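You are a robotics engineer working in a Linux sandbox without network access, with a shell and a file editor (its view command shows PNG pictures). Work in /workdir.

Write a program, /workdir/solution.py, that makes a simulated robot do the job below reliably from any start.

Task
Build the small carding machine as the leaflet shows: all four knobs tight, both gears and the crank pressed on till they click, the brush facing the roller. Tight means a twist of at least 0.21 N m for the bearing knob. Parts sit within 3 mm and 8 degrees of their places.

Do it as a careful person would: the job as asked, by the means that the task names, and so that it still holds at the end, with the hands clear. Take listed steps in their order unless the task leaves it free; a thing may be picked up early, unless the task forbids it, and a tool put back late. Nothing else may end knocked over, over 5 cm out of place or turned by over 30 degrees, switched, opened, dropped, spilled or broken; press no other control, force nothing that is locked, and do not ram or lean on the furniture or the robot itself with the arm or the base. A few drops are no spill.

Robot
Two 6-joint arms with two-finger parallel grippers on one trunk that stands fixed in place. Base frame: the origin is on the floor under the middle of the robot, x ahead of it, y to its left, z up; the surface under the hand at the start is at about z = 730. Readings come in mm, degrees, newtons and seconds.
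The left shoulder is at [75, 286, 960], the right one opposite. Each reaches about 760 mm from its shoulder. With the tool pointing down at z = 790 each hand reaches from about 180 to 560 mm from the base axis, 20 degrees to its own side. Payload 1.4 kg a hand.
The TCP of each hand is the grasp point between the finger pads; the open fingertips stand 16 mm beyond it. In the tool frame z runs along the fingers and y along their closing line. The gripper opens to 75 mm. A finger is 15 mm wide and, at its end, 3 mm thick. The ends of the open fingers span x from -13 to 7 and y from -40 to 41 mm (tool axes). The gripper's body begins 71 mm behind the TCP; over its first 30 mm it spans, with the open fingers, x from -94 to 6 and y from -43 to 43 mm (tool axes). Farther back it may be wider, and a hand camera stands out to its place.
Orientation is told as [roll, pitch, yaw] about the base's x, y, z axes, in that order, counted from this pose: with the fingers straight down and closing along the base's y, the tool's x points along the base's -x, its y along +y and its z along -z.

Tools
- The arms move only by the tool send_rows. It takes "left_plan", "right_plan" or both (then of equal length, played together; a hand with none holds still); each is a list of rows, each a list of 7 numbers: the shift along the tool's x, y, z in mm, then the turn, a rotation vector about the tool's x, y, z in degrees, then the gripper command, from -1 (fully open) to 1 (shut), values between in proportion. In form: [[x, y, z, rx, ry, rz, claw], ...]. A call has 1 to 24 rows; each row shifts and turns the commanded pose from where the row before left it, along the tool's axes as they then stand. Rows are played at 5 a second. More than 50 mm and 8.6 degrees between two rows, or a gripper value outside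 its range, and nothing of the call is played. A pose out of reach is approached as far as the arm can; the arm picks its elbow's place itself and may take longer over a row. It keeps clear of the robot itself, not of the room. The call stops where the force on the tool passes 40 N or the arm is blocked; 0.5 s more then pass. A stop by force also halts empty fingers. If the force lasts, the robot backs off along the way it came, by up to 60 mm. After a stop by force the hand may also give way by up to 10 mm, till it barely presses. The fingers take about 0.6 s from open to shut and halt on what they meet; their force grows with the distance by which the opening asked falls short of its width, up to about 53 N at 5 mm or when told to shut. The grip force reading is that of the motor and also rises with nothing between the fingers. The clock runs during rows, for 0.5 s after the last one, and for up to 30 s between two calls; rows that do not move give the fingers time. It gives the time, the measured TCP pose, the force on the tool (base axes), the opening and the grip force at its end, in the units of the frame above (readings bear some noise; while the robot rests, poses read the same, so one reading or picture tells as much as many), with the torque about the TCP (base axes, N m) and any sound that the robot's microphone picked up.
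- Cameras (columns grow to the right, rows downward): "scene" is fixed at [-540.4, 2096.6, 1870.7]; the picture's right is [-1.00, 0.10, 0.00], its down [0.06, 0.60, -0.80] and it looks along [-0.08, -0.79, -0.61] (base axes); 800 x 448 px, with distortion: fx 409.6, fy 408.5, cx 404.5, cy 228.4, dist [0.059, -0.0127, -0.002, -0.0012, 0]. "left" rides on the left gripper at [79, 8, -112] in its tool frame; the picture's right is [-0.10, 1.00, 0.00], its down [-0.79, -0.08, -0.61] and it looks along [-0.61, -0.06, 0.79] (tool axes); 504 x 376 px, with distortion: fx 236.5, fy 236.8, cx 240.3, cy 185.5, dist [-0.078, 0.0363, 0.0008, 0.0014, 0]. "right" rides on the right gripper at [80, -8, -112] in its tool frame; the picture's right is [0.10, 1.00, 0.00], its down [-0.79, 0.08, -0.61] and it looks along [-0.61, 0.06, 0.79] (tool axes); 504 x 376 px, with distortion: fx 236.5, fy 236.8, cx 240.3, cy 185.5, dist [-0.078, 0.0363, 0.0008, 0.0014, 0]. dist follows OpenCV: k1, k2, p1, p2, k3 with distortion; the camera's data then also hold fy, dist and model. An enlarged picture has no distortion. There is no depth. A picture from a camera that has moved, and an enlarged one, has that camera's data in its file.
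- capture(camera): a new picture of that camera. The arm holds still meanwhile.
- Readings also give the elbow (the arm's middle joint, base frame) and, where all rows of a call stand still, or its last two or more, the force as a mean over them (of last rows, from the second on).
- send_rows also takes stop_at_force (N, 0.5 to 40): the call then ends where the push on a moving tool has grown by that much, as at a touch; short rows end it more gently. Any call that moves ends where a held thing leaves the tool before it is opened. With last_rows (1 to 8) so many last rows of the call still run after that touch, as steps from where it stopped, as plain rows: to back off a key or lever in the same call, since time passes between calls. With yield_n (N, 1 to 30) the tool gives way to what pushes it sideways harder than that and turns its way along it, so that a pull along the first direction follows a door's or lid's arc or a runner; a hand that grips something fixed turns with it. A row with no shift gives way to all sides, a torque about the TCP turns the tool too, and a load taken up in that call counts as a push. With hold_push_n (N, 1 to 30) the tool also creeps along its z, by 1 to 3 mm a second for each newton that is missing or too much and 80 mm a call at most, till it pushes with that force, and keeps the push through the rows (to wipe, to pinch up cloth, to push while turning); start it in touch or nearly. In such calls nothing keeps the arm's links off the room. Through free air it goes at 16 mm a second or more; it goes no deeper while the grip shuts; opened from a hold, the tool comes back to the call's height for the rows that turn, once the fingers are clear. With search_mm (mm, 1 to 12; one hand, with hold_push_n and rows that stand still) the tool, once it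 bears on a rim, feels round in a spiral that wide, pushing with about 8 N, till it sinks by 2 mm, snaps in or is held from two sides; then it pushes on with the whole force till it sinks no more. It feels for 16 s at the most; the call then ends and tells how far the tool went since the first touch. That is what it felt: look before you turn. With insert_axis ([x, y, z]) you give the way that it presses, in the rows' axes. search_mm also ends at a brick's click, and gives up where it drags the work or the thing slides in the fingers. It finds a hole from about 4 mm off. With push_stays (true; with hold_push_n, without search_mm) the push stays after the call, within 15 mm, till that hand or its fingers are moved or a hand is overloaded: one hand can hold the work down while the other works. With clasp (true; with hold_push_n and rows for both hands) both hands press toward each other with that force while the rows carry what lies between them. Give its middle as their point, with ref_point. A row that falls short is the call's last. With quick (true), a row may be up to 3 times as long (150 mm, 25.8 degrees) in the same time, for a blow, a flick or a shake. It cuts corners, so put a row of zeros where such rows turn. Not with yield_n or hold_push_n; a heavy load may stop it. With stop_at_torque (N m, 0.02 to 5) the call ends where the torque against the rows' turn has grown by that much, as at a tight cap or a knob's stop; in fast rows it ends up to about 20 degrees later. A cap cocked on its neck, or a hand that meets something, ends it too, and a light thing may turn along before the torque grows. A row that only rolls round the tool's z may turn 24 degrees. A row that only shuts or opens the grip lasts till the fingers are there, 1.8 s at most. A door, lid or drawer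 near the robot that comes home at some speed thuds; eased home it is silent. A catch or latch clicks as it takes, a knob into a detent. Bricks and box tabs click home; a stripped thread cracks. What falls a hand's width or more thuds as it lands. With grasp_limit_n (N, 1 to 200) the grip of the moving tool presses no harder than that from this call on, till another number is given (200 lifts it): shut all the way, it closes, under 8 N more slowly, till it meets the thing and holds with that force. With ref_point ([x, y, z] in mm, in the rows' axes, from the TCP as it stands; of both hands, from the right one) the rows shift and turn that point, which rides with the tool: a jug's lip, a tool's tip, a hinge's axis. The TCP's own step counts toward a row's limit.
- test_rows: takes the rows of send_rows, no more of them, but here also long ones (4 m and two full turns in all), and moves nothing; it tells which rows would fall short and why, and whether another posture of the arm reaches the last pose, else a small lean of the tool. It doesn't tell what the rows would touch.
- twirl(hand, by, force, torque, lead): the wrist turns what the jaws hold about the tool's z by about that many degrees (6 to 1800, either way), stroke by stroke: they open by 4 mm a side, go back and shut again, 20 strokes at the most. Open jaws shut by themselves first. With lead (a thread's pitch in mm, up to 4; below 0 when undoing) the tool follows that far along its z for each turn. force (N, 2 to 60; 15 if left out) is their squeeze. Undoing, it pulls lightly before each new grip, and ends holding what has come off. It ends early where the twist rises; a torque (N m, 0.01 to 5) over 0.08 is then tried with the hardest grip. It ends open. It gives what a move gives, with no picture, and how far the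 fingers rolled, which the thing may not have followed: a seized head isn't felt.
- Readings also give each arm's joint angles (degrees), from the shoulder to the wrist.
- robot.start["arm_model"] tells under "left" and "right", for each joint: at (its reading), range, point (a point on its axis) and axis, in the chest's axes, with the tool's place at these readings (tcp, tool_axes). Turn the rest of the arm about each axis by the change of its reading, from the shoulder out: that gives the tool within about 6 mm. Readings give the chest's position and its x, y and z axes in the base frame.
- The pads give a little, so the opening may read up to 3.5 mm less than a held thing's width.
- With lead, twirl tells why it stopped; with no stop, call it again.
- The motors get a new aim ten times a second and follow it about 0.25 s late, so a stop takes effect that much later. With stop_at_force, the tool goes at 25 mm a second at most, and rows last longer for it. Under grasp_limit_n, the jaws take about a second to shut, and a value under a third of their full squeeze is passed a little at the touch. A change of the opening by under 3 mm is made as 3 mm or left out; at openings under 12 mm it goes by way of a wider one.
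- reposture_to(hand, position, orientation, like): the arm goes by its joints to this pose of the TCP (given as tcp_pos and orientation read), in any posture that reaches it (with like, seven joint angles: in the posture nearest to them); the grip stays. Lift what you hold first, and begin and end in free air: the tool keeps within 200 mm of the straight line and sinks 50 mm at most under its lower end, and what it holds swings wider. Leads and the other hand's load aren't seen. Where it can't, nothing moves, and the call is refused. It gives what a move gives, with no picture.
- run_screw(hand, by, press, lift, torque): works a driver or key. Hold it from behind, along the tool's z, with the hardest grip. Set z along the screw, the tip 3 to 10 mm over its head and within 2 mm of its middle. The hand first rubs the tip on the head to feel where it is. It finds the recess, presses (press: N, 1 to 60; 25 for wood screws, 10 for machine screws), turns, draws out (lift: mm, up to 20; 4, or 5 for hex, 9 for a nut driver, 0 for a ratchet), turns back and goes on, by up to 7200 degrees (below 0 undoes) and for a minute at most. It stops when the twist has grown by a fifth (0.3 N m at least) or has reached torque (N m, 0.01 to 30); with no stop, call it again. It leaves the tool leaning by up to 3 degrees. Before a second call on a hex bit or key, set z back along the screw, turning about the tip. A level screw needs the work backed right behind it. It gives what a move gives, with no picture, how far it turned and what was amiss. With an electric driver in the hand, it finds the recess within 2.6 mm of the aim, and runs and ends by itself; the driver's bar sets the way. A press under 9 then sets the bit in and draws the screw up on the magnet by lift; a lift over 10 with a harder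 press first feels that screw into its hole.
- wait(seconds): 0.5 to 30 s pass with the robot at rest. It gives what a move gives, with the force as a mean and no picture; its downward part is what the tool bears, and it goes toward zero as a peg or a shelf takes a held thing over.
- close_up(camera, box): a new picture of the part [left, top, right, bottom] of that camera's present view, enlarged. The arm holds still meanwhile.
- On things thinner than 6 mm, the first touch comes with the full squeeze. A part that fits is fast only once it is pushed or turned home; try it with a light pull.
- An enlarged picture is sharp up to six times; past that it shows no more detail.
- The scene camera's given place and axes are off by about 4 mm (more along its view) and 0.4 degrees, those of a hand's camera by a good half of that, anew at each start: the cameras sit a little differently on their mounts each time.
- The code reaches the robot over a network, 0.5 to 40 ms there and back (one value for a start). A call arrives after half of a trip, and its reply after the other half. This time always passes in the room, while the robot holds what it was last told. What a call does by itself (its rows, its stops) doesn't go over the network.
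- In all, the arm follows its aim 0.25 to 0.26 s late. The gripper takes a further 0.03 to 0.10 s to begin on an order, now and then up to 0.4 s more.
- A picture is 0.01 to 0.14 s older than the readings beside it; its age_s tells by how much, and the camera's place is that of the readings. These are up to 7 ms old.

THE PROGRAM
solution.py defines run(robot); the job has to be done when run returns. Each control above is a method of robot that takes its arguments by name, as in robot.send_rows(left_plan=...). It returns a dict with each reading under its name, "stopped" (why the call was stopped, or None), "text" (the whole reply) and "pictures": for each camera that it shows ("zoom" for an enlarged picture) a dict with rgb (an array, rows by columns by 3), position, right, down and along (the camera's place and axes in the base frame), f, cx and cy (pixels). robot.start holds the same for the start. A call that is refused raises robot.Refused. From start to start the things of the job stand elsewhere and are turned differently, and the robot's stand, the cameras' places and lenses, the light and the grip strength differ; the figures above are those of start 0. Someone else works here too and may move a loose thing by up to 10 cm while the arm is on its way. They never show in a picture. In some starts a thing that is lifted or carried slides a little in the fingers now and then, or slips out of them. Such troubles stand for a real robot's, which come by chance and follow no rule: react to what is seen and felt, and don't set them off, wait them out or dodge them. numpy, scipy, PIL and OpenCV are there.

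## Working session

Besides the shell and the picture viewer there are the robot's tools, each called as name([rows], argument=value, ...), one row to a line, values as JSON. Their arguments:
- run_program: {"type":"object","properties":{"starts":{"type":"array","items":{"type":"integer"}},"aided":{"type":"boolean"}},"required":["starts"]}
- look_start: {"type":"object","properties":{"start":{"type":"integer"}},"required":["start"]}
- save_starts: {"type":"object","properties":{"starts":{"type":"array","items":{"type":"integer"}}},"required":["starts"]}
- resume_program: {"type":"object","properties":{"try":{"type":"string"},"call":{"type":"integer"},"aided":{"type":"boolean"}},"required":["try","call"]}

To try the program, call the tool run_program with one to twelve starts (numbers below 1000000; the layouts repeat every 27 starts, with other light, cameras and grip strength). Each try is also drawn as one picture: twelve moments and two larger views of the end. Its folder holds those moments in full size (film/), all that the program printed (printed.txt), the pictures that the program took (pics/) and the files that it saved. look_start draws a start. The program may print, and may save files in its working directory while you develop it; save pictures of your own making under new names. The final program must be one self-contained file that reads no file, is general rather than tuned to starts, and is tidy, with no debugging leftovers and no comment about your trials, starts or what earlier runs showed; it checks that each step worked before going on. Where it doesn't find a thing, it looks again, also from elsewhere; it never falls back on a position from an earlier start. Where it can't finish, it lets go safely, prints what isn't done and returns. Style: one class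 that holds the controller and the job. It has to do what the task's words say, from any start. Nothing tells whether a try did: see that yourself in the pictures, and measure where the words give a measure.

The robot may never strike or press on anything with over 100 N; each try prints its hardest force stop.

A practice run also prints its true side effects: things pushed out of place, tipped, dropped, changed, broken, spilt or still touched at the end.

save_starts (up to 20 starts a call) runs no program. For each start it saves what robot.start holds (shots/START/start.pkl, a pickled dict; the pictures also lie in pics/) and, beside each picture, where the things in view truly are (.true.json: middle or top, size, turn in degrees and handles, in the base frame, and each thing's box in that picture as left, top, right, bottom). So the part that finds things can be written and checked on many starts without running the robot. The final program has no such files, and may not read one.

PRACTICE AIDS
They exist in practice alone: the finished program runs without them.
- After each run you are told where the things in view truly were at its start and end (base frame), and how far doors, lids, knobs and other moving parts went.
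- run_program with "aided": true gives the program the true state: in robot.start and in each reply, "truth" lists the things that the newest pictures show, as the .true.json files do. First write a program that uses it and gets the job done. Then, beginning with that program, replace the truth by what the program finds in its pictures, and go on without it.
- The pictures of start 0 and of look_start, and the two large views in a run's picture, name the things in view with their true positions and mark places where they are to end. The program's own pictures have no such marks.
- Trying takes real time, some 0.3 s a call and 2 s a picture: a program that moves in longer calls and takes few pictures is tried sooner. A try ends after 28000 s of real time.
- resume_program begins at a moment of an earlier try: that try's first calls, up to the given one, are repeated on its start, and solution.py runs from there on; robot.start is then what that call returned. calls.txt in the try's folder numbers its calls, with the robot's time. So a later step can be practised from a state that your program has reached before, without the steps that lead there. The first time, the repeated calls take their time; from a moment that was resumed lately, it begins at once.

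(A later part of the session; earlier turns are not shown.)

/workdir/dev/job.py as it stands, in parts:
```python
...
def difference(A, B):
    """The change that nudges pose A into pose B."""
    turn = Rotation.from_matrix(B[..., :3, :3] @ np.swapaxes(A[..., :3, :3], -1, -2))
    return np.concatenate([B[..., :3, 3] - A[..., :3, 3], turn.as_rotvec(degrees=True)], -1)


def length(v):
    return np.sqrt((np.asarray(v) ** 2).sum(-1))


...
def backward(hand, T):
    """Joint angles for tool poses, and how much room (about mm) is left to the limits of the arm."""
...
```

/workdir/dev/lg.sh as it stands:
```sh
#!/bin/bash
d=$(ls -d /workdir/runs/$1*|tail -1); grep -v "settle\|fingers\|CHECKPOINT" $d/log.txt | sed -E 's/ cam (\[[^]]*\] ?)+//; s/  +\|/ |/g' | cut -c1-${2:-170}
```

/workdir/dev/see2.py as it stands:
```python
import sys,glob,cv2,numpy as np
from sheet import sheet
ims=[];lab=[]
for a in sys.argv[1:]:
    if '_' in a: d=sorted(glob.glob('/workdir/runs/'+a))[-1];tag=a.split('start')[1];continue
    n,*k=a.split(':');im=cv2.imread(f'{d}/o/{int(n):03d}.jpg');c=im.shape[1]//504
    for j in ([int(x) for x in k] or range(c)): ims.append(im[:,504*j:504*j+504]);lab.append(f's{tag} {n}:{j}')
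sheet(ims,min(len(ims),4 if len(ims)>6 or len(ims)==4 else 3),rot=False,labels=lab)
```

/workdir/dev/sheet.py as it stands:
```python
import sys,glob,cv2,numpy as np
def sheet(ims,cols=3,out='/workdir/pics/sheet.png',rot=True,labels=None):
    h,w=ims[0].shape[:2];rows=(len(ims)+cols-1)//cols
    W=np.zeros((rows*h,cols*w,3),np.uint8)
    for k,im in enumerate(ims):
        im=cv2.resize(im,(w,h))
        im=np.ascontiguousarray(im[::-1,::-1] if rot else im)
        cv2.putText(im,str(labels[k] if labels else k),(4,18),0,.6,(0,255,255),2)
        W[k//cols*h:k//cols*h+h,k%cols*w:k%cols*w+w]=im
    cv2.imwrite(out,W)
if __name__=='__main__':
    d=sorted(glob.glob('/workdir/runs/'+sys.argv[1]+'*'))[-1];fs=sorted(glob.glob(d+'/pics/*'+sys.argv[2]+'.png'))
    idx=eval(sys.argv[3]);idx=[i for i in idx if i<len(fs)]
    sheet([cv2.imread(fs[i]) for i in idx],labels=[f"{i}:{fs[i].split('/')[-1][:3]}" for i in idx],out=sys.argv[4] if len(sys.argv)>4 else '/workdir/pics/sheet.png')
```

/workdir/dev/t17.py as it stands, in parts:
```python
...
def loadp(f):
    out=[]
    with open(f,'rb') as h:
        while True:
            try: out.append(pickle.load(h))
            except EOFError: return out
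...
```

```bash
cd /workdir; dev/lg.sh 055_start29 190 | sed -n '/mount near left washer/,$p' | head -90 | cut -c1-190
```

```text
 766   962 > mount near left washer
 766   962  real 896 {'close_up': 99, 'send_rows': 479}
 766   962  offset short [-82.9] entry 17 aside [244.0]
 766   962  offset short [-82.9] entry 17 aside [284.8]
 766   962  offset short [-82.9] entry 17 aside [284.8]
 766   962  plan washer 6.6 right at[-5.7 -10.0 11.6] z[0.4 0.7 -0.6]
 766   962  > grasp washer
 771   971   look#149 r| frame 0.98/49 | washer 0.75/64 [0.2 0.2 0.4 0.7 0.4 -0.0]
 774   974   look#150 r| frame 0.94/43 | washer 0.67/69 [-0.3 -0.3 -0.0 -0.0 0.1 -0.0]
 778   977   look#151 r| frame 0.91/83 | washer 0.70/40 [-0.0 0.2 -0.1 0.4 0.7 -0.6]
 778   977  plan washer 20.1 right at[-5.6 -10.3 11.2] z[0.4 0.7 -0.6] left at[-8.4 0.0 -5.1] z[0.8 0.0 0.6]
 778   977  > hand_over washer
 781   988   > grasp washer
 787   994    look#152 lr| frame 0.88/57 | washer 0.89/62 [0.3 -0.4 -0.4 0.5 0.1 -0.4]
 796  1000    look#153 lr| frame 0.87/29 | washer 0.92/24 [-0.1 -0.0 0.0 0.1 -0.7 -0.1]
 803  1006    look#154 lr| frame 0.94/48 | washer 0.96/34 [-0.4 -0.1 0.6 -0.2 0.8 -0.2]
 803  1006  plan washer 8.8 left at[-12.0 0.2 -6.9] z[0.8 -0.0 0.7]
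 803  1006  > engage washer near left washer
 805       ODD send_rows {'heard': 'thud'}
 805  1009   TROUBLE stopped in row 6 (left hand): the held thing left the tool
 805  1009  > recover
 808  1017   > find_frame
 810  1019    look#155 r| frame 0.93/342 | washer 0.00/0 [0.0 0.0 0.0 0.0 0.0 0.0]
 812  1023    look#156 l| frame 0.91/296 | washer 0.00/0 [0.0 0.0 0.0 0.0 0.0 0.0]
 812  1023    frame at [-29.4 11.3 0.0 -0.0 -0.3 3.1]
 812  1023  real 946 {'close_up': 104, 'send_rows': 507}
 812  1023  offset short [-82.8] entry 17 aside [243.6]
 812  1023  offset short [-92.1] entry 17 aside [213.8]
 812  1023  > inspect washer
 814  1033   look#157 l| frame 0.00/0 | washer 0.03/58 [0.0 -0.0 0.0 -0.0 0.0 -0.0]
 816  1036   look#158 l| frame 0.00/0 | washer 0.04/45 [0.0 -0.0 0.0 0.0 -0.0 0.0]
 816  1036   find washer False 0.03 [357.2 0.7 740.9] up [-0.7 0.6 -0.4]
 818  1040   look#159 l| frame 0.96/111 | washer 0.03/103 [-0.0 0.0 -0.0 -0.0 -0.0 0.0]
 820  1044   look#160 l| frame 0.96/60 | washer 0.03/103 [-0.0 0.0 -0.0 -0.0 -0.0 0.0]
 820  1044   find washer False 0.03 [357.2 0.7 740.9] up [-0.7 0.6 -0.4]
 820  1044   > survey
 822  1048    look#161 l| frame 0.93/155 | washer 0.03/103 [0.0 -0.0 0.0 0.0 0.0 -0.0]
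 824  1051    look#162 l| frame 0.79/245 | washer 0.03/103 [-0.0 0.0 -0.0 -0.0 -0.0 0.0]
 826  1054    look#163 l| frame 0.84/61 | washer 0.03/103 [-0.0 -0.0 -0.0 0.0 0.0 0.0]
 828  1056    look#164 l| frame 0.82/84 | washer 0.03/103 [-0.0 -0.0 -0.0 -0.0 0.0 0.0]
 830  1059    look#165 r| frame 0.99/134 | washer 0.03/103 [0.0 0.0 0.0 -0.0 -0.0 -0.0]
 832  1062    look#166 r| frame 0.92/270 | washer 0.03/103 [0.0 -0.0 0.0 0.0 0.0 -0.0]
 834  1065    look#167 r| frame 0.00/0 | washer 0.03/103 [0.0 -0.0 0.0 0.0 0.0 -0.0]
 836  1068    look#168 r| frame 0.96/84 | washer 0.03/103 [0.0 -0.0 0.0 0.0 0.0 -0.0]
 836  1068    find washer False 0.03 [357.2 0.7 740.9] up [-0.7 0.6 -0.4]
 838  1074    look#169 l| frame 0.67/178 | washer 0.03/103 [0.0 -0.0 0.0 0.0 0.0 -0.0]
 840  1076    look#170 l| frame 0.89/161 | washer 0.03/103 [-0.0 0.0 -0.0 -0.0 -0.0 0.0]
 842  1081    look#171 l| frame 0.00/0 | washer 0.03/103 [-0.0 -0.0 -0.0 0.0 0.0 0.0]
 844  1084    look#172 l| frame 1.00/8 | washer 0.03/103 [-0.0 -0.0 -0.0 0.0 0.0 0.0]
 846  1088    look#173 r| frame 0.98/105 | washer 0.03/103 [-0.0 0.0 -0.0 -0.0 -0.0 0.0]
 849  1095    look#174 r| frame 0.85/222 | washer 0.03/103 [0.0 -0.0 0.0 0.0 0.0 -0.0]
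 851  1097    look#175 r| frame 0.00/0 | washer 0.03/103 [-0.0 -0.0 0.0 0.0 0.0 0.0]
 853  1100    look#176 r| frame 0.96/35 | washer 0.03/103 [-0.0 0.0 -0.0 -0.0 -0.0 0.0]
 853  1100    find washer False 0.03 [357.2 0.7 740.9] up [-0.7 0.6 -0.4]
 855  1108    look#177 l| frame 0.86/163 | washer 0.03/103 [0.0 -0.0 0.0 0.0 -0.0 -0.0]
 857  1110    look#178 l| frame 0.86/149 | washer 0.03/103 [0.0 -0.0 0.0 0.0 0.0 -0.0]
 859  1113    look#179 l| frame 0.00/0 | washer 0.03/103 [-0.0 0.0 -0.0 -0.0 -0.0 0.0]
 861  1116    look#180 l| frame 0.00/0 | washer 0.03/103 [-0.0 0.0 -0.0 -0.0 0.0 0.0]
 863  1118    look#181 r| frame 0.92/260 | washer 0.03/103 [0.0 -0.0 0.0 0.0 0.0 -0.0]
 865  1121    look#182 r| frame 0.78/176 | washer 0.03/103 [0.0 -0.0 0.0 0.0 0.0 -0.0]
 868  1129    look#183 r| frame 0.00/0 | washer 0.03/103 [0.0 -0.0 0.0 0.0 0.0 -0.0]
 870  1131    look#184 r| frame 0.00/0 | washer 0.03/103 [0.0 -0.0 0.0 0.0 0.0 -0.0]
 870  1131    find washer False 0.22 [357.2 0.7 740.9] up [-0.7 0.6 -0.4]
 870  1131   TROUBLE the washer is not to be seen
 870  1131  > recover
 872  1146   > find_frame
 874  1148    look#185 r| frame 0.93/332 | washer 0.22/111 [0.0 -0.0 0.0 0.0 0.0 -0.0]
 876  1152    look#186 l| frame 0.89/302 | washer 0.22/111 [0.0 -0.0 0.0 0.0 0.0 0.0]
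 876  1152    frame at [-29.4 11.3 -0.0 -0.0 -0.3 3.1]
 876  1152  real 1036 {'close_up': 117, 'send_rows': 545}
 876  1152  > survey
 878  1159   look#187 l| frame 0.96/123 | washer 0.22/111 [0.0 -0.0 0.0 0.0 0.0 -0.0]
 880  1162   look#188 l| frame 0.81/157 | washer 0.22/111 [-0.0 0.0 -0.0 -0.0 -0.0 -0.0]
 882  1164   look#189 l| frame 0.00/0 | washer 0.22/111 [0.0 -0.0 0.0 0.0 0.0 -0.0]
 884  1167   look#190 l| frame 0.83/90 | washer 0.22/111 [-0.0 0.0 -0.0 -0.0 -0.0 0.0]
 886  1170   look#191 r| frame 0.99/134 | washer 0.22/111 [0.0 -0.0 0.0 0.0 0.0 -0.0]
 888  1173   look#192 r| frame 0.93/275 | washer 0.22/111 [0.0 -0.0 0.0 0.0 0.0 -0.0]
 890  1176   look#193 r| frame 0.00/0 | washer 0.22/111 [0.0 -0.0 0.0 0.0 0.0 -0.0]
 892  1178   look#194 r| frame 0.93/86 | washer 0.22/111 [0.0 -0.0 0.0 0.0 0.0 -0.0]
 892  1178   find washer False 0.22 [357.2 0.7 740.9] up [-0.7 0.6 -0.4]
 894  1184   look#195 l| frame 0.73/173 | washer 0.22/111 [0.0 -0.0 0.0 0.0 0.0 -0.0]
 896  1187   look#196 l| frame 0.90/167 | washer 0.22/111 [0.0 0.0 -0.0 -0.0 -0.0 -0.0]
 898  1191   look#197 l| frame 0.93/3 | washer 0.22/111 [0.0 0.0 -0.0 -0.0 -0.0 -0.0]
 900  1195   look#198 l| frame 1.00/6 | washer 0.22/111 [-0.0 -0.0 0.0 0.0 0.0 0.0]
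 902  1199   look#199 r| frame 0.98/106 | washer 0.22/111 [-0.0 0.0 -0.0 -0.0 -0.0 0.0]
 905  1206   look#200 r| frame 0.83/220 | washer 0.22/111 [0.0 -0.0 0.0 0.0 0.0 -0.0]
 907  1208   look#201 r| frame 0.00/0 | washer 0.22/111 [0.0 -0.0 0.0 0.0 0.0 0.0]
 909  1211   look#202 r| frame 0.96/33 | washer 0.22/111 [0.0 -0.0 0.0 0.0 0.0 -0.0]
 909  1211   find washer False 0.00 [357.2 0.7 740.9] up [-0.7 0.6 -0.4]
 911  1218   look#203 l| frame 0.95/85 | washer 0.00/111 [-0.0 0.0 -0.0 -0.0 -0.0 -0.0]
```

```bash
cd /workdir; dev/lg.sh 055_start46 190 | sed -n '/mount small gear/,$p' | head -50 | cut -c1-190
```

```text
1203  1881 > mount small gear
1203  1881  real 1784 {'close_up': 140, 'send_rows': 1241}
1203  1881  offset short [57.2] entry 24 aside [172.4]
1203  1881  plan small gear 1.6 left at[0.0 14.6 20.2] z[0.0 -0.5 -0.9]
1203  1881  > grasp small gear
1209  1889   look#225 l| frame 0.78/82 | small gear 0.65/50 [0.2 0.3 -0.0 0.0 0.2 0.0]
1214  1893   look#226 l| frame 0.84/41 | small gear 0.53/55 [0.1 -0.1 0.2 -0.0 -0.2 0.2]
1218  1897   look#227 l| frame 0.82/48 | small gear 0.57/15 [-0.1 0.1 -0.1 0.0 -0.1 0.2]
1218  1897  plan small gear 1.6 left at[-0.2 14.7 17.6] z[0.0 -0.5 -0.9]
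1218  1897  > engage small gear small gear
1226  1910   look#228 lr| frame 0.87/196 | small gear 0.83/58 [0.2 0.0 0.1 0.2 0.2 -0.3]
1229  1912   look#229 lr| frame 0.88/188 | small gear 0.84/56 [-0.2 -0.1 0.0 0.3 -0.1 -0.1]
1235  1917   look#230 lr| frame 0.88/156 | small gear 0.77/59 [0.1 0.0 0.0 0.0 0.1 -0.2]
1235  1917   offset short [16.6] entry 24 aside [0.2]
1237  1923  stir 1.2 [-1.8 0.0 0.2 0.4 0.1 0.2] -> [3.2 -1.4 -0.6 0.0 -0.4 -0.1]
1237  1923  > release small gear frame
1239  1926  > review small gear small gear
1241  1926   look#231 lr| frame 0.83/154 | small gear 0.77/59 [0.0 0.0 0.0 0.0 0.0 0.0]
1241  1926  offset short [8.3] entry 24 aside [0.6]
1241  1926  > press small gear small gear
1247  1937   look#232 r| frame 0.60/60 | small gear 0.66/32 [0.0 0.1 0.0 0.0 -0.3 0.4]
1251  1944   look#233 l| frame 0.88/184 | small gear 0.76/31 [0.0 0.2 -0.2 0.0 -0.2 0.1]
1261  1955   TROUBLE stopped in row 6 (right hand): the arm was blocked (hand on something outside)
1261  1955  > recover
1265  1965   > find_frame
1267  1967    look#234 l| frame 0.89/189 | small gear 0.77/33 [0.1 -0.0 0.1 -0.0 -0.1 -0.0]
1269  1971    look#235 r| frame 0.90/298 | small gear 0.87/37 [0.0 -0.0 0.0 -0.0 0.0 0.1]
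1269  1971    frame at [-32.4 14.1 0.1 -0.0 -0.1 -0.6]
1269  1971  real 1850 {'close_up': 145, 'send_rows': 1280}
1269  1971  offset short [8.2] entry 24 aside [0.5]
1269  1971  > press small gear small gear
1274  1984   look#236 r| frame 0.72/62 | small gear 0.60/49 [0.0 0.0 0.0 0.0 -0.2 0.1]
1278  1991   look#237 l| frame 0.90/184 | small gear 0.64/32 [0.0 0.0 -0.1 0.0 -0.1 0.0]
1287  2002   TROUBLE stopped in row 6 (right hand): the arm was blocked (hand on something outside)
1287  2002  > recover
1291  2011   > find_frame
1293  2013    look#238 l| frame 0.90/190 | small gear 0.76/33 [0.0 0.0 0.0 0.0 -0.0 -0.1]
1295  2017    look#239 r| frame 0.90/306 | small gear 0.81/35 [0.0 -0.0 0.0 -0.0 0.0 0.0]
1295  2017    frame at [-32.4 14.1 0.1 -0.0 -0.1 -0.6]
1295  2017  real 1883 {'close_up': 147, 'send_rows': 1302}
1295  2017  offset short [8.1] entry 24 aside [0.5]
1295  2017  > press small gear small gear
1300  2031   look#240 r| frame 0.67/50 | small gear 0.77/34 [0.0 0.0 0.0 0.0 -0.1 0.1]
1304  2037   look#241 l| frame 0.88/186 | small gear 0.70/31 [0.0 0.0 -0.0 0.0 -0.0 0.0]
1314  2048   TROUBLE stopped in row 6 (right hand): the arm was blocked (hand on something outside)
1314  2048  > recover
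1318  2058   > find_frame
1320  2060    look#242 l| frame 0.90/192 | small gear 0.76/33 [0.0 -0.0 0.0 -0.0 -0.0 -0.0]
1322  2064    look#243 r| frame 0.91/299 | small gear 0.86/36 [0.0 -0.0 0.0 -0.0 0.0 0.0]
1322  2064    frame at [-32.5 14.1 0.1 -0.0 -0.1 -0.6]
```

```bash
cd /workdir; awk '$1>=778 && $1<=808' runs/055_start29/log.txt | cut -c1-200; grep -l "left the tool" runs/*/log.txt; grep -h "left the tool" runs/*/log.txt | cut -c1-120; python3 dev/see2.py 055_start29 152 153 154
```

```text
 778   977   look#151 r cam [-0.4 0.8 -0.4] | frame 0.91/83  | washer 0.70/40 [-0.0 0.2 -0.1 0.4 0.7 -0.6]
 778   977  plan washer 20.1 right at[-5.6 -10.3 11.2] z[0.4 0.7 -0.6] left at[-8.4 0.0 -5.1] z[0.8 0.0 0.6]
 778   977  > hand_over washer
 781   988   > grasp washer
 782   989    fingers left 32 -> 32.2
 785   994    settle left 1 miss [-2.9 -0.7 -3.3]
 787   994    look#152 lr cam [0.7 0.7 0.4] [0.2 0.3 -0.1] | frame 0.88/57  | washer 0.89/62 [0.3 -0.4 -0.4 0.5 0.1 -0.4]
 794  1000    settle left 7 miss [-0.1 -1.6 1.2]
 796  1000    look#153 lr cam [-0.4 0.3 0.1] [0.3 -0.1 -0.0] | frame 0.87/29  | washer 0.92/24 [-0.1 -0.0 0.0 0.1 -0.7 -0.1]
 798  1002    settle left 2 miss [-0.2 0.3 1.8]
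 799  1003    fingers left 0 -> 20.7
 800  1004    fingers right 32 -> 32.2
 803  1006    look#154 lr cam [-0.4 -0.2 -0.5] [-0.6 0.3 0.5] | frame 0.94/48  | washer 0.96/34 [-0.4 -0.1 0.6 -0.2 0.8 -0.2]
 803  1006  plan washer 8.8 left at[-12.0 0.2 -6.9] z[0.8 -0.0 0.7]
 803  1006  > engage washer near left washer
 805       ODD send_rows {'heard': 'thud'}
 805  1009   TROUBLE stopped in row 6 (left hand): the held thing left the tool
 805  1009   CHECKPOINT t1
 805  1009  > recover
 806  1011   fingers left 10 -> 10.0
 808  1017   > find_frame
runs/027_start22/log.txt
runs/048_start0/log.txt
runs/048_start12/log.txt
runs/055_start29/log.txt
 361   394   STOP right stopped in row 4 (right hand): the held thing left the tool; the commanded pose is now the measu
 134   236   STOP left row 5 (left hand): the held thing left the tool; the commanded pose i F [1.6 0.8 -1.0] [0.4 -0.2 
 201   265   STOP left row 4 (left hand): the held thing left the tool; the commanded pose i F [2.0 0.6 -0.8] [1.2 -0.4 
 805  1009   TROUBLE stopped in row 6 (left hand): the held thing left the tool
```

View /workdir/pics/sheet.png

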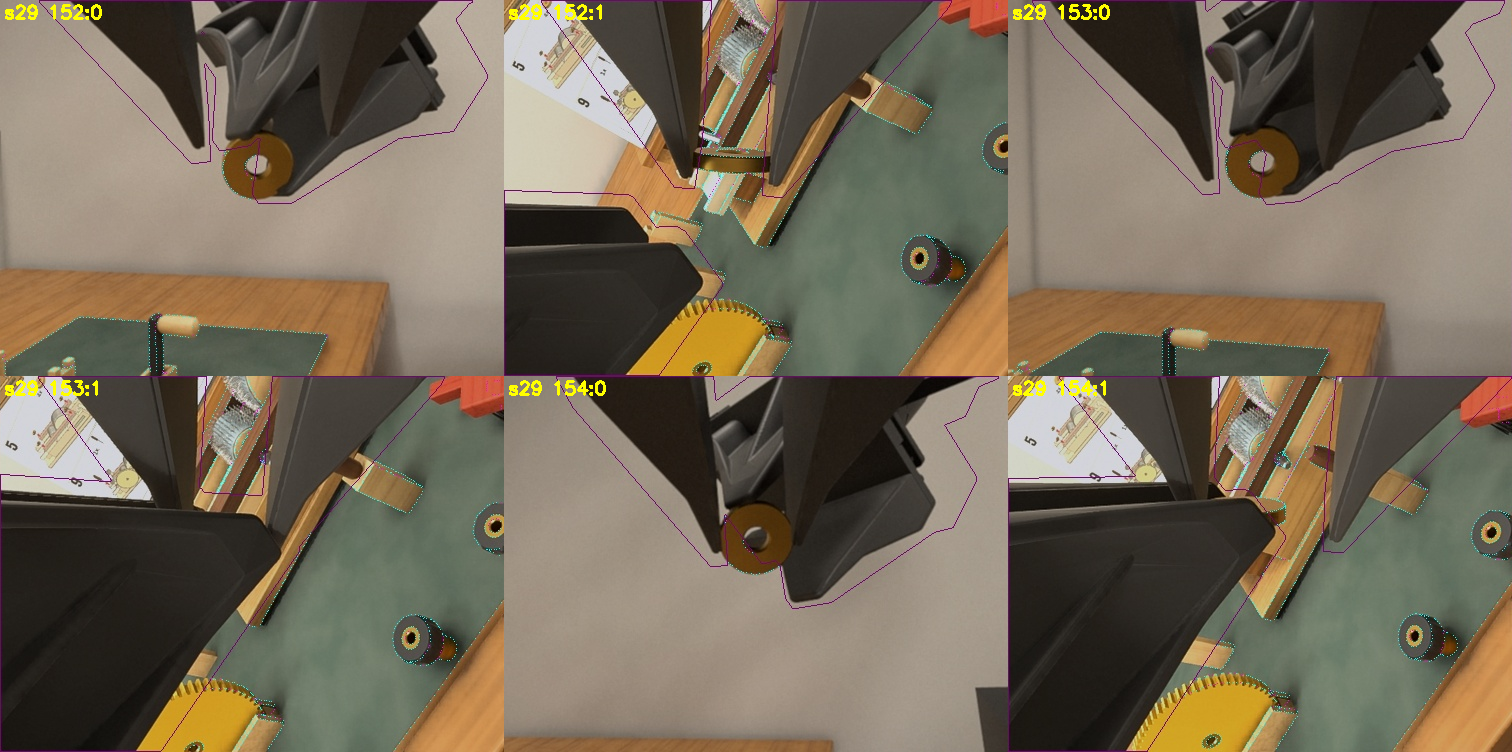

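```bash
cd /workdir/dev; export PYTHONPATH=/workdir/dev:$PYTHONPATH; python3 - <<'EOT'
from t17 import *
for p in loadp('/workdir/runs/055_start29/plays.pkl'):
    if 780<=p['n']<=805: print(p['n'],p['hand'],p['pose'][:3,3].round(1),'z',p['pose'][:3,2].round(2),'y',p['pose'][:3,1].round(2),'aim',p['aims'][-1][:3,3].round(1),p['width'],p['F'],p['stack'][1:4])
EOT
cd ..; for r in runs/055*; do echo $r; grep -h "> hand_over" $r/log.txt | awk '{$1="";$2="";print}' | sort | uniq -c | tr '\n' ';'; echo; done;  grep -h "mount.*washer\|plan washer" runs/055_start{29,5}/log.txt | cut -c1-150
```

```text
780 right [ 406.3 -181.4  799.7] z [ 0.35  0.66 -0.67] y [-0.85  0.52  0.07] aim [ 409.  -181.   801.4] 19.2 [0.2, 0.5, -0.6] ['trace', 'glide', 'go_to']
781 right [285.8 -36.3 980.5] z [ 0.41  0.71 -0.58] y [0.45 0.4  0.8 ] aim [285.2 -34.1 980. ] 19.2 [0.6, 1.3, 2.5] ['go_to', 'travel', 'hand_over']
782 left [ 271.4  314.3 1014.1] z [ 0.29  0.01 -0.96] y [-0.05  1.   -0.  ] aim [ 274.   316.2 1015. ] 32.2 [0.4, -0.6, 0.5] ['fingers', 'ready', 'grasp']
783 left [ 261.9   19.8 1014.9] z [ 0.32 -0.78 -0.54] y [ 0.91  0.42 -0.06] aim [ 264.6   20.9 1018.9] 32.2 [1.3, -0.3, 2.2] ['go_to', 'travel', 'grasp']
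784 left [ 265.6    7.7 1007. ] z [ 0.32 -0.78 -0.53] y [ 0.91  0.41 -0.06] aim [ 269.4    8.3 1010.2] 32.2 [-1.2, 1.3, -0.8] ['trace', 'glide', 'go_to']
785 left [ 266.     8.1 1007. ] z [ 0.32 -0.78 -0.53] y [ 0.91  0.41 -0.06] aim [ 269.     8.8 1010.3] 32.2 [-0.6, -0.6, -0.9] ['trace', 'glide', 'settle']
788 left [275.1 -15.3 989.8] z [ 0.33 -0.78 -0.53] y [ 0.9   0.42 -0.06] aim [277.4 -17.1 992.4] 32.2 [-1.2, 1.2, 0.4] ['trace', 'glide', 'settle']
789 left [276.7 -15.1 989.5] z [ 0.33 -0.78 -0.53] y [ 0.9   0.43 -0.06] aim [279.1 -18.3 994.3] 32.2 [-2.7, 2.9, 0.1] ['trace', 'glide', 'settle']
790 left [276.2 -16.4 990.6] z [ 0.32 -0.78 -0.53] y [ 0.91  0.42 -0.07] aim [279.6 -19.7 996.5] 32.2 [-1.2, 1.5, 0.0] ['trace', 'glide', 'settle']
791 left [277.2 -18.8 993.3] z [ 0.32 -0.79 -0.52] y [ 0.91  0.41 -0.07] aim [280.5 -20.1 997.9] 32.2 [-1.4, 1.6, -0.9] ['trace', 'glide', 'settle']
792 left [277.6 -18.5 993.5] z [ 0.32 -0.79 -0.52] y [ 0.91  0.41 -0.07] aim [280.7 -18.8 997.2] 32.2 [0.2, 0.3, 0.4] ['trace', 'glide', 'settle']
793 left [277.7 -18.  993.7] z [ 0.33 -0.79 -0.52] y [ 0.9   0.42 -0.07] aim [280.6 -17.6 996.4] 32.2 [-0.3, 0.1, -0.1] ['trace', 'glide', 'settle']
794 left [277.2 -18.6 993.6] z [ 0.33 -0.79 -0.52] y [ 0.91  0.42 -0.07] aim [280.3 -16.9 995.4] 32.2 [0.6, -0.4, 2.3] ['trace', 'glide', 'settle']
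797 left [278.3 -18.  993.2] z [ 0.32 -0.8  -0.51] y [ 0.91  0.41 -0.06] aim [282.  -17.1 993.3] 32.2 [1.0, 0.1, 1.2] ['trace', 'glide', 'settle']
798 left [278.8 -18.  992.9] z [ 0.31 -0.8  -0.51] y [ 0.92  0.4  -0.06] aim [282.5 -17.3 991.8] 32.2 [0.0, 1.1, 0.6] ['trace', 'glide', 'settle']
799 left [279.1 -17.3 992. ] z [ 0.31 -0.8  -0.51] y [ 0.92  0.4  -0.06] aim [282.5 -17.3 991.8] 20.7 [-1.2, 1.6, 1.0] ['fingers', 'grasp', 'f']
800 right [283.3 -39.4 973.3] z [ 0.4   0.69 -0.6 ] y [0.47 0.41 0.78] aim [285.2 -34.1 980. ] 32.2 [-0.8, -1.9, -0.4] ['fingers', 'grasp', 'f']
801 right [273.6 -61.2 990. ] z [ 0.4   0.69 -0.6 ] y [0.48 0.4  0.78] aim [269.6 -61.7 991.9] 32.2 [2.9, 5.4, -1.3] ['trace', 'glide', 'back_off']
804 left [ 261.6  -16.3 1032.3] z [ 0.24 -0.89 -0.39] y [ 0.96  0.28 -0.04] aim [ 266.3    0.7 1028.3] 15.5 [1.8, -13.8, -2.6] ['trace', 'glide', 'go_to']
805 left [ 349.1   10.8 1083.2] z [ 0.5  -0.78 -0.38] y [ 0.66  0.62 -0.41] aim [560.4  82.1 893.9] 0.0 [-2.0, 1.0, -0.7] ['go_to', 'travel', 'engage']
runs/055_start29
      2   > hand_over block;      2   > hand_over cap;      1   > hand_over small roller;      1   > hand_over washer;
runs/055_start33
      1   > hand_over brush;      2   > hand_over cap;      2   > hand_over chute;      1   > hand_over crank;      1   > hand_over small roller;
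runs/055_start43
      2   > hand_over brush;      1   > hand_over cap;      2   > hand_over crank;      1   > hand_over knob;
runs/055_start46
      1   > hand_over cap;      1   > hand_over small roller;      2   > hand_over washer;
runs/055_start49
      1   > hand_over brush;      1   > hand_over cap;      2   > hand_over crank;
runs/055_start5
      2   > hand_over cap;      3   > hand_over crank;      1   > hand_over small roller;      1   > hand_over washer;
 547   640 > mount far left washer
 652   799  plan washer 5.3 left at[-8.6 7.2 8.5] z[0.7 -0.6 -0.5]
 672   832  plan washer 2.4 left at[-8.5 6.9 9.0] z[0.7 -0.6 -0.5]
 695   862 > mount far right washer
 730   913  plan washer 6.3 right at[-10.0 -8.4 9.5] z[0.7 0.6 -0.5]
 742   932  plan washer 3.5 right at[-9.4 -7.8 9.1] z[0.6 0.5 -0.6]
 766   962 > mount near left washer
 766   962  plan washer 6.6 right at[-5.7 -10.0 11.6] z[0.4 0.7 -0.6]
 778   977  plan washer 20.1 right at[-5.6 -10.3 11.2] z[0.4 0.7 -0.6] left at[-8.4 0.0 -5.1] z[0.8 0.0 0.6]
 803  1006  plan washer 8.8 left at[-12.0 0.2 -6.9] z[0.8 -0.0 0.7]
 926  1242  plan washer NONE
 957  1292  plan washer 16.1 left at[-6.5 5.4 9.1] z[0.6 -0.5 -0.6]
 970  1309  plan washer 7.7 left at[-5.6 4.6 9.0] z[0.6 -0.5 -0.6]
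 993  1332 > mount near right washer
1048  1436  plan washer NONE
1058  1469  plan washer NONE
1068  1500  plan washer NONE
1078  1530  plan washer NONE
1088  1561  plan washer NONE
1098  1591  plan washer NONE
 557   706 > mount far left washer
 603   773  plan washer 4.3 left at[-7.0 -2.6 15.0] z[0.5 0.2 -0.9]
 619   799  plan washer 2.4 left at[-7.1 -2.6 13.0] z[0.5 0.2 -0.9]
 643   840 > mount far right washer
 643   840  plan washer 5.7 right at[-9.5 0.0 7.5] z[0.9 0.0 -0.5]
 655   858  plan washer 2.4 right at[-8.7 0.0 8.0] z[0.9 -0.0 -0.5]
 688   891 > mount near left washer
 688   891  plan washer 2.9 left at[-2.8 4.8 11.5] z[0.2 -0.4 -0.9]
 704   911  plan washer 1.1 left at[-2.5 4.4 11.9] z[0.2 -0.4 -0.9]
 727   938 > mount near right washer
 727   938  plan washer 6.5 right at[-11.3 0.0 8.5] z[0.9 -0.0 -0.5]
 744   978  plan washer NONE
 772  1025  plan washer 14.0 right at[-7.0 2.6 -11.0] z[0.5 -0.2 0.9]
 786  1042  plan washer 27.8 right at[-16.9 5.4 -6.9] z[0.9 -0.3 0.3] left at[1.9 3.3 12.3] z[-0.2 -0.3 -0.9] right at[-7.9 2.9 -5.1] z[0.7 -0.3 0.6]
 807  1076  plan washer NONE
 820  1100  plan washer 11.7 right at[-5.7 -10.0 -7.6] z[0.4 0.7 0.6]
 835  1115  plan washer 3.6 right at[-4.0 -7.3 -9.7] z[0.4 0.7 0.6]
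 876  1179  plan washer 11.3 right at[1.4 -8.6 12.2] z[-0.1 0.8 -0.6]
 903  1218  plan washer 4.7 right at[1.5 -8.5 11.9] z[-0.1 0.8 -0.6]
```

```bash
cd /workdir/dev; export PYTHONPATH=/workdir/dev:$PYTHONPATH; python3 - <<'EOT'
from t17 import *
for f in sorted(glob.glob('/workdir/runs/055*/plays.pkl')):
  for p in loadp(f):
    if 'bear' in p['stack'][:3] or 'haul' in p['stack'][:3] and p['ok'] is None:
        A=p['aims'];d=difference(A[0],A[1:]);k=length(d[:,:3]).argmax()
        if len(A)<9 or p['ok'] is None: print(f[-17:-10],p['n'],p['hand'],len(A),p['ok'],'move',d[k].round(0),'%.0f mm %.1f deg'%(length(d[k,:3]),length(d[k,3:])),'lag',difference(p['pose'],A[-1]).round(0),'dq',(backward(p['hand'],A[1+k])[0]-p['q']).round(1),np.round(p['F']))
EOT
grep -h "blocked" ../runs/055_start46/log.txt | head -2; grep -h "bear " ../runs/055_start33/log.txt | cut -c1-200
```

```text
start33 1117 left 7 True move [-100.   34.  -94.   12.   26.    3.] 142 mm 28.6 deg lag [-94.  32. -82.  10.  24.   3.] dq [-0.3  6.9  5.1 12.2  9.8 -0.4] [ 2.  1. 25.]
start33 1178 right 7 True move [ -69.  -70. -124.  -22.   18.   -3.] 158 mm 28.8 deg lag [ -63.  -69. -114.  -20.   17.   -4.] dq [-0.5  8.7  5.9  9.2 11.4  1. ] [ 1.  2. 24.]
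start33 1182 right 7 True move [ -69.  -72. -124.  -22.   18.   -3.] 159 mm 29.1 deg lag [ -63.  -69. -113.  -21.   16.   -4.] dq [-0.3  8.3  6.5  8.3 11.8  1.1] [ 0.  2. 26.]
start33 1211 right 7 True move [ -71.  -71. -123.  -22.   19.   -3.] 159 mm 29.0 deg lag [ -64.  -70. -114.  -21.   17.   -4.] dq [-0.4  8.5  6.1  9.3 11.6  1.2] [-0.  3. 25.]
start33 1301 right 7 True move [ -69.  -71. -123.  -22.   18.   -3.] 159 mm 28.9 deg lag [ -64.  -72. -113.  -21.   17.   -4.] dq [-0.5  8.2  6.7  8.9 11.8  1.2] [ 0.  2. 24.]
start43 1029 left 7 True move [-71.  65. -93.  21.  18.   3.] 134 mm 27.4 deg lag [-68.  62. -85.  18.  17.   2.] dq [-0.3  7.3  5.9  9.1 11.3  0.3] [ 0. -1. 23.]
start43 1089 right 7 True move [-44. -19. -67.  -5.  13.   0.] 82 mm 13.9 deg lag [-39. -19. -64.  -5.  12.   0.] dq [-0.1  7.3  4.4  1.   0.8 -0.6] [ 0.  0. 26.]
start43 1194 right 7 True move [-44. -19. -67.  -6.  13.   0.] 83 mm 14.0 deg lag [-39. -19. -63.  -5.  12.   0.] dq [-0.2  7.6  4.   1.3  0.7 -0.6] [-1. -1. 25.]
start46 470 right 3 None move [ 10. -14.   0.  -1.  -0.  -3.] 17 mm 2.9 deg lag [ 81. -86.  17.  -1.  -4. -17.] dq [-7.3 -0.3  0.4 -3.3 10.2 -3. ] [-1.  0.  1.]
start46 1198 left 7 True move [-53.  19. -81.   7.  16.  -0.] 99 mm 16.9 deg lag [-49.  17. -76.   6.  14.  -0.] dq [-0.1  8.   4.4  1.8  6.4 -0.1] [-1. -0. 25.]
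start46 1259 right 7 None move [ -76.  -83. -142.  -25.   20.   -3.] 181 mm 32.4 deg lag [ -79.  -80. -140.  -25.   21.   -2.] dq [ 0.4 11.4  4.4 15.5 10.9 -0.5] [-2.  0.  2.]
start46 1285 right 7 None move [ -76.  -83. -147.  -25.   20.   -3.] 185 mm 32.4 deg lag [ -70.  -79. -144.  -25.   19.   -2.] dq [ 0.1 11.8  3.7 14.1 11.7 -1. ] [-4. -2.  2.]
start46 1312 right 7 None move [ -76.  -83. -143.  -25.   20.   -3.] 182 mm 32.4 deg lag [ -75.  -82. -141.  -26.   20.   -3.] dq [ 0.2 10.8  5.5 13.8 12.   0.1] [-4. -1.  0.]
start46 1338 right 7 None move [ -75.  -83. -143.  -25.   20.   -3.] 182 mm 32.3 deg lag [ -75.  -82. -141.  -26.   19.   -3.] dq [ 0.3 11.1  5.  14.  12.2  0.1] [-3. -2.  1.]
start46 1364 right 7 None move [ -76.  -82. -146.  -25.   20.   -3.] 184 mm 32.4 deg lag [ -73.  -78. -143.  -24.   20.   -2.] dq [ 0.1 11.4  4.9 13.4 10.8 -0.3] [-2. -1.  3.]
start46 1393 right 7 None move [ -77.  -83. -142.  -25.   20.   -3.] 182 mm 32.5 deg lag [ -76.  -83. -141.  -26.   20.   -3.] dq [ 0.2 10.9  5.5 14.1 11.8  0.2] [-3. -1.  1.]
start49 1051 left 7 True move [-89.  58. -88.  18.  22.   2.] 138 mm 28.5 deg lag [-82.  56. -79.  16.  20.   2.] dq [-0.5  7.   5.6 11.2 10.9 -0.7] [ 2. -2. 22.]
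start49 1116 right 7 True move [-68. -45. -77. -13.  17.  -1.] 112 mm 21.8 deg lag [-61. -42. -71. -12.  16.  -1.] dq [-0.4  7.6  5.1  6.4  5.4  0.2] [ 1.  1. 25.]
start49 1235 right 7 True move [-67. -45. -77. -13.  17.  -1.] 112 mm 21.6 deg lag [-63. -41. -70. -12.  16.  -1.] dq [-0.   7.5  4.7  7.2  5.6  0.3] [-1.  1. 25.]
_start5 572 right 3 None move [ 12. -17.   3.  -1.  -1.  -4.] 21 mm 3.8 deg lag [ 80. -81.  33.  -1.  -8. -19.] dq [-6.8 -0.3 -1.6 -4.3 13.3 -2.5] [-4. -5.  1.]
_start5 1514 left 7 True move [-80.  43. -96.  15.  21.   1.] 132 mm 25.4 deg lag [-76.  39. -88.  13.  19.   1.] dq [-0.   7.9  5.3  7.8 11.4 -0.7] [-0. -0. 25.]
_start5 1576 right 7 True move [ -74.  -54. -108.  -16.   20.   -1.] 141 mm 26.0 deg lag [-70. -51. -99. -15.  19.  -1.] dq [-0.3  8.5  6.9  7.3  5.8  0.5] [ 1.  1. 26.]
_start5 1706 right 7 True move [ -74.  -54. -107.  -16.   20.   -1.] 141 mm 25.9 deg lag [-73. -48. -99. -14.  19.  -1.] dq [-0.   8.4  7.4  7.1  5.   0.5] [ 1.  0. 24.]
1261  1955   TROUBLE stopped in row 6 (right hand): the arm was blocked (hand on something outside)
1287  2002   TROUBLE stopped in row 6 (right hand): the arm was blocked (hand on something outside)
1117  1704   bear left 25.0 z [0.3 -0.6 -0.7] effort [-0.0 7.8 6.0 12.5 11.5 -0.0] F [2.4 0.7 25.1] [-6.2 1.6 -12.0 1.1 2.2 0.4]
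1119  1708   bear right 27.0 z [0.7 0.2 -0.7] effort [-8.6 -1.7 -3.7 -20.1 20.5 -0.2] F [2.5 3.8 -0.3] [-2.1 0.8 0.6 0.0 0.1 -0.0]
1178  1782   bear right 25.0 z [0.0 0.7 -0.7] effort [0.0 9.4 6.0 10.6 12.2 0.1] F [1.3 1.7 24.1] [-5.5 -3.0 -10.4 -1.4 1.4 -0.1]
1180  1786   bear left 27.0 z [1.0 0.1 -0.2] effort [-4.5 -1.9 -4.8 -12.6 0.7 -0.0] F [-0.5 0.5 0.8] [1.2 -0.9 4.0 -0.1 -0.0 -0.1]
1182  1790   bear right 25.0 z [0.0 0.7 -0.7] effort [0.0 9.4 6.1 10.8 12.6 0.0] F [0.5 2.0 25.6] [-5.7 -4.4 -10.8 -1.6 1.7 -0.1]
1184  1794   bear left 33.0 z [1.0 0.1 -0.2] effort [-5.5 -2.3 -5.9 -15.6 0.7 -0.1] F [-1.9 2.0 2.4] [1.2 -0.5 2.4 -0.3 -0.2 0.2]
1211  1843   bear right 25.0 z [0.0 0.7 -0.7] effort [-0.0 9.4 6.0 10.8 12.0 0.3] F [-0.1 2.6 24.7] [-5.7 -2.6 -10.3 -1.1 1.3 0.2]
1213  1847   bear left 27.0 z [1.0 0.1 -0.2] effort [-4.5 -1.9 -4.7 -12.3 0.2 -0.2] F [0.9 -1.3 1.5] [1.0 -0.8 -0.9 0.3 0.1 0.0]
1301  1972   bear right 25.0 z [0.0 0.7 -0.7] effort [-0.0 9.4 6.0 10.7 12.3 0.2] F [0.3 1.7 24.1] [-5.1 -2.8 -11.0 -1.4 1.4 0.2]
1303  1975   bear left 27.0 z [1.0 0.1 -0.2] effort [-4.5 -1.9 -4.7 -12.1 0.8 -0.0] F [0.8 0.2 0.3] [0.8 -0.9 -0.5 0.2 0.1 -0.2]
```

```bash
cd /workdir; dev/lg.sh 055_start5 190 | sed -n '/mount near right washer/,/mount far left knob/p' | grep -v "frame at\|real\|find_frame" | cut -c1-150
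```

```text
 727   938 > mount near right washer
 727   938  offset short [-83.8] entry 17 aside [160.1]
 727   938  plan washer 6.5 right at[-11.3 0.0 8.5] z[0.9 -0.0 -0.5]
 727   938  > grasp washer
 732   949   look#143 r| frame 0.63/66 | washer 0.33/57 [0.5 0.6 0.2 0.2 1.5 -0.0]
 732   949   look#144 r| frame 0.65/65 | washer 0.33/68 [0.0 0.0 -0.0 0.0 0.0 -0.0]
 732   949   look#145 r| frame 0.65/65 | washer 0.31/83 [0.0 0.0 -0.0 0.0 0.0 -0.0]
 732   949   TROUBLE the washer is not where it was
 732   949  > recover
 738   964    look#146 l| frame 0.93/296 | washer 0.00/0 [0.0 -0.0 0.0 0.0 0.0 0.0]
 740   968    look#147 r| frame 0.94/352 | washer 0.00/0 [0.0 -0.0 -0.0 0.0 0.0 -0.0]
 740   968  > inspect washer
 742   975   look#148 r| frame 0.00/0 | washer 0.22/69 [0.4 0.1 -0.0 -0.0 -0.0 0.0]
 744   978   look#149 r| frame 0.00/0 | washer 0.19/61 [0.1 -0.0 0.0 0.0 0.0 -0.0]
 744   978   find washer True 0.77 [417.6 -124.0 749.4] up [1.0 -0.1 0.0]
 744   978  offset short [-85.2] entry 17 aside [150.3]
 744   978  plan washer NONE
 744   978  > relocate washer
 744   978  > relocate brush
 744   978   > inspect brush
 747   989    look#150 l| frame 0.00/0 | brush 0.76/192 [0.0 -0.0 0.0 0.0 -0.0 0.0]
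 749   993    look#151 l| frame 0.88/54 | brush 0.69/170 [-0.0 -0.0 -0.0 0.0 0.0 0.0]
 749   993    find brush True 0.72 [443.4 -103.3 758.6] up [-0.1 -1.0 -0.0]
 749   993   > grasp brush
 755  1005    look#152 r| frame 0.90/73 | brush 0.74/118 [0.2 0.4 -0.6 0.7 0.8 -0.1]
 758  1007    look#153 r| frame 0.84/59 | brush 0.65/98 [0.1 0.2 -0.1 -0.3 0.4 -0.2]
 763  1013    look#154 r| frame 0.92/89 | brush 0.85/90 [-0.2 0.2 -0.3 0.4 0.4 -1.1]
 763  1013   > put_down brush
 767  1019    look#155 r| frame 0.99/57 | brush 0.82/87 [0.1 -0.2 0.1 0.4 0.4 0.2]
 770  1023    > release brush bench
 772  1025  plan washer 14.0 right at[-7.0 2.6 -11.0] z[0.5 -0.2 0.9]
 772  1025  > grasp washer
 777  1034   look#156 r| frame 0.92/114 | washer 0.64/35 [0.3 -0.2 -1.2 0.0 0.0 -0.1]
 782  1038   look#157 r| frame 0.91/75 | washer 0.63/32 [1.1 -0.1 -0.4 -0.0 0.1 -0.1]
 786  1042   look#158 r| frame 0.91/93 | washer 0.51/33 [-1.1 -0.0 0.4 0.0 -0.9 0.0]
 786  1042   mistrust right
 786  1042   look#159 r| frame 0.90/91 | washer 0.86/34 [-1.9 0.7 5.5 0.3 -42.2 1.0]
 786  1042  plan washer 27.8 right at[-16.9 5.4 -6.9] z[0.9 -0.3 0.3] left at[1.9 3.3 12.3] z[-0.2 -0.3 -0.9] right at[-7.9 2.9 -5.1] z[0.7 -0.3 0.6]
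 786  1042  > hand_over washer
 788  1051   > grasp washer
 793  1056    look#160 lr| frame 0.89/40 | washer 0.84/38 [2.3 0.0 -3.6 0.4 -4.5 2.9]
 799  1062    TROUBLE the left hand is held back
 799  1062  > recover
 804  1072    look#161 l| frame 0.93/295 | washer 0.00/0 [-0.0 0.0 0.0 0.0 0.0 0.0]
 806  1076    look#162 l| frame 0.93/258 | washer 0.00/0 [0.0 -0.0 -0.0 0.0 -0.0 0.0]
 806  1076  offset short [164.0] entry 17 aside [372.9]
 807  1076  look#163 r| frame 0.94/94 | washer 0.97/36 [-0.0 -0.1 0.4 0.2 1.1 0.6]
 807  1076  plan washer NONE
 807  1076  > put_down washer
 809  1087   look#164 r| frame 0.00/0 | washer 0.86/33 [0.3 -0.0 -0.2 0.0 -0.6 0.2]
 813  1091   > release washer bench
 815  1094  > inspect washer
 818  1096   look#165 r| frame 0.00/0 | washer 0.85/63 [-1.8 -0.7 1.4 -0.2 0.0 -0.5]
 820  1100   look#166 r| frame 0.00/0 | washer 0.87/65 [-0.9 -0.9 -2.3 0.1 0.0 -0.3]
 820  1100   find washer True 0.87 [433.0 -496.4 741.2] up [0.1 -1.0 -0.0]
 820  1100  plan washer 11.7 right at[-5.7 -10.0 -7.6] z[0.4 0.7 0.6]
 820  1100  > grasp washer
 827  1109   look#167 r| frame 0.00/0 | washer 0.75/48 [-0.2 -0.4 -1.0 0.4 -0.1 0.1]
 829  1111   look#168 r| frame 0.00/0 | washer 0.81/47 [-0.8 -0.5 -0.2 0.5 0.0 -0.1]
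 835  1115   look#169 r| frame 0.00/0 | washer 0.85/36 [-3.4 0.2 -1.0 -0.0 -0.3 0.0]
 835  1115  plan washer 3.6 right at[-4.0 -7.3 -9.7] z[0.4 0.7 0.6]
 835  1115  > engage washer near right washer
 841  1125   look#170 lr| frame 0.86/351 | washer 0.92/47 [0.5 -0.0 -1.5 -0.0 -2.3 -0.1]
 845  1128   look#171 lr| frame 0.79/375 | washer 0.91/42 [0.2 -0.0 -0.4 0.0 -1.0 0.0]
 855  1140   stir 1.5 [-2.3 -0.4 0.2 0.4 0.3 0.3] -> [-3.2 0.1 0.9 0.4 0.3 0.1]
 857  1146   stir 3 [-2.4 -0.4 0.1 0.3 0.4 0.1] -> [-2.9 0.6 0.3 0.4 0.4 0.0]
 860  1147   look#172 lr| frame 0.77/376 | washer 0.86/52 [-0.1 0.0 0.1 0.0 -0.9 0.0]
 860  1147   offset short [17.6] entry 17 aside [3.0]
 863  1151   TROUBLE the right hand is held back
 863  1151  > recover
 868  1162    look#173 l| frame 0.93/293 | washer 0.00/0 [0.0 0.0 0.0 -0.0 0.0 -0.0]
 870  1165    look#174 l| frame 0.94/260 | washer 0.00/0 [0.0 0.0 -0.0 -0.0 0.0 -0.0]
 870  1165   > put_down washer
 870  1165    TROUBLE there is no free spot for the washer
 870  1165  > recover
 873  1176    look#175 l| frame 0.93/287 | washer 0.00/0 [0.0 -0.0 -0.0 -0.0 0.0 -0.0]
 875  1179    look#176 l| frame 0.94/253 | washer 0.00/0 [0.0 0.0 0.0 -0.0 0.0 -0.0]
 875  1179  offset short [167.6] entry 17 aside [371.6]
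 876  1179  look#177 r| frame 0.94/83 | washer 0.98/41 [-0.1 0.0 1.0 -0.1 0.7 -0.1]
 876  1179  plan washer 11.3 right at[1.4 -8.6 12.2] z[-0.1 0.8 -0.6]
 876  1179  > engage washer near right washer
 881  1192   look#178 lr| frame 0.84/377 | washer 0.90/47 [-0.3 -0.1 -0.3 0.1 -0.3 0.1]
 890  1199   look#179 lr| frame 0.76/378 | washer 0.86/47 [0.8 -0.0 -1.2 0.0 -0.8 -0.0]
 895  1204   TROUBLE the right hand is held back
 895  1204  > recover
 900  1215    look#180 l| frame 0.94/293 | washer 0.00/0 [0.0 -0.0 -0.0 -0.0 0.0 -0.0]
 902  1218    look#181 l| frame 0.95/260 | washer 0.00/0 [0.0 0.0 -0.0 -0.0 0.0 -0.0]
 902  1218  offset short [168.9] entry 17 aside [371.2]
 903  1218  look#182 r| frame 0.94/86 | washer 0.98/42 [-0.4 0.0 1.2 -0.1 0.5 -0.2]
 903  1218  plan washer 4.7 right at[1.5 -8.5 11.9] z[-0.1 0.8 -0.6]
 903  1218  > engage washer near right washer
 908  1232   look#183 lr| frame 0.80/358 | washer 0.90/48 [-0.2 -0.0 -0.6 -0.0 -0.6 -0.0]
 912  1234   look#184 lr| frame 0.81/352 | washer 0.92/46 [0.1 0.0 -0.1 0.1 0.3 0.1]
 923  1243   look#185 lr| frame 0.78/351 | washer 0.83/43 [0.3 -0.0 -0.4 0.0 -0.1 0.0]
 923  1243   offset short [4.2] entry 17 aside [0.6]
 925  1249  stir 1.2 [-0.2 0.3 5.3 0.2 -0.6 -0.3] -> [-0.3 -0.4 4.6 1.1 0.6 -0.7]
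 925  1249  > release washer frame
 927  1251  > review washer near right washer
 929  1251   look#186 lr| frame 0.82/411 | washer 0.83/43 [0.0 0.0 0.0 0.0 0.0 0.0]
 929  1251  offset short [0.3] entry 17 aside [0.7]
 929  1251 > mount far left knob
```

```bash
cd /workdir; python3 dev/see2.py 055_start5 143 148 149 157 158 159 172 179; dev/lg.sh 055_start5 150 | sed -n '/mount far left washer/,/mount near right washer/p' | grep ">\|find \|plan\|TROU" | cut -c1-130
```

```text
 557   706 > mount far left washer
 557   706  > drag
 575   730  > find_frame
 580   737  > drag
 597   762  > find_frame
 603   773  plan washer 4.3 left at[-7.0 -2.6 15.0] z[0.5 0.2 -0.9]
 603   773  > grasp washer
 619   799  plan washer 2.4 left at[-7.1 -2.6 13.0] z[0.5 0.2 -0.9]
 619   799  > engage washer far left washer
 639   838  stir 1.2 [0.7 -1.3 6.7 0.3 -0.4 0.0] -> [0.4 -0.1 3.4 -0.2 -0.6 -0.4]
 639   838  > release washer frame
 641   840  > review washer far left washer
 643   840 > mount far right washer
 643   840  plan washer 5.7 right at[-9.5 0.0 7.5] z[0.9 0.0 -0.5]
 643   840  > grasp washer
 655   858  plan washer 2.4 right at[-8.7 0.0 8.0] z[0.9 -0.0 -0.5]
 655   858  > engage washer far right washer
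 684   888  > release washer frame
 686   891  > review washer far right washer
 688   891 > mount near left washer
 688   891  plan washer 2.9 left at[-2.8 4.8 11.5] z[0.2 -0.4 -0.9]
 688   891  > grasp washer
 704   911  plan washer 1.1 left at[-2.5 4.4 11.9] z[0.2 -0.4 -0.9]
 704   911  > engage washer near left washer
 719   933   stir 1.5 [0.6 -0.7 1.0 -0.1 -0.4 -0.1] -> [-0.5 -0.1 -4.1 0.0 0.6 -0.2]
 723   936  > release washer frame
 725   938  > review washer near left washer
 727   938 > mount near right washer
```

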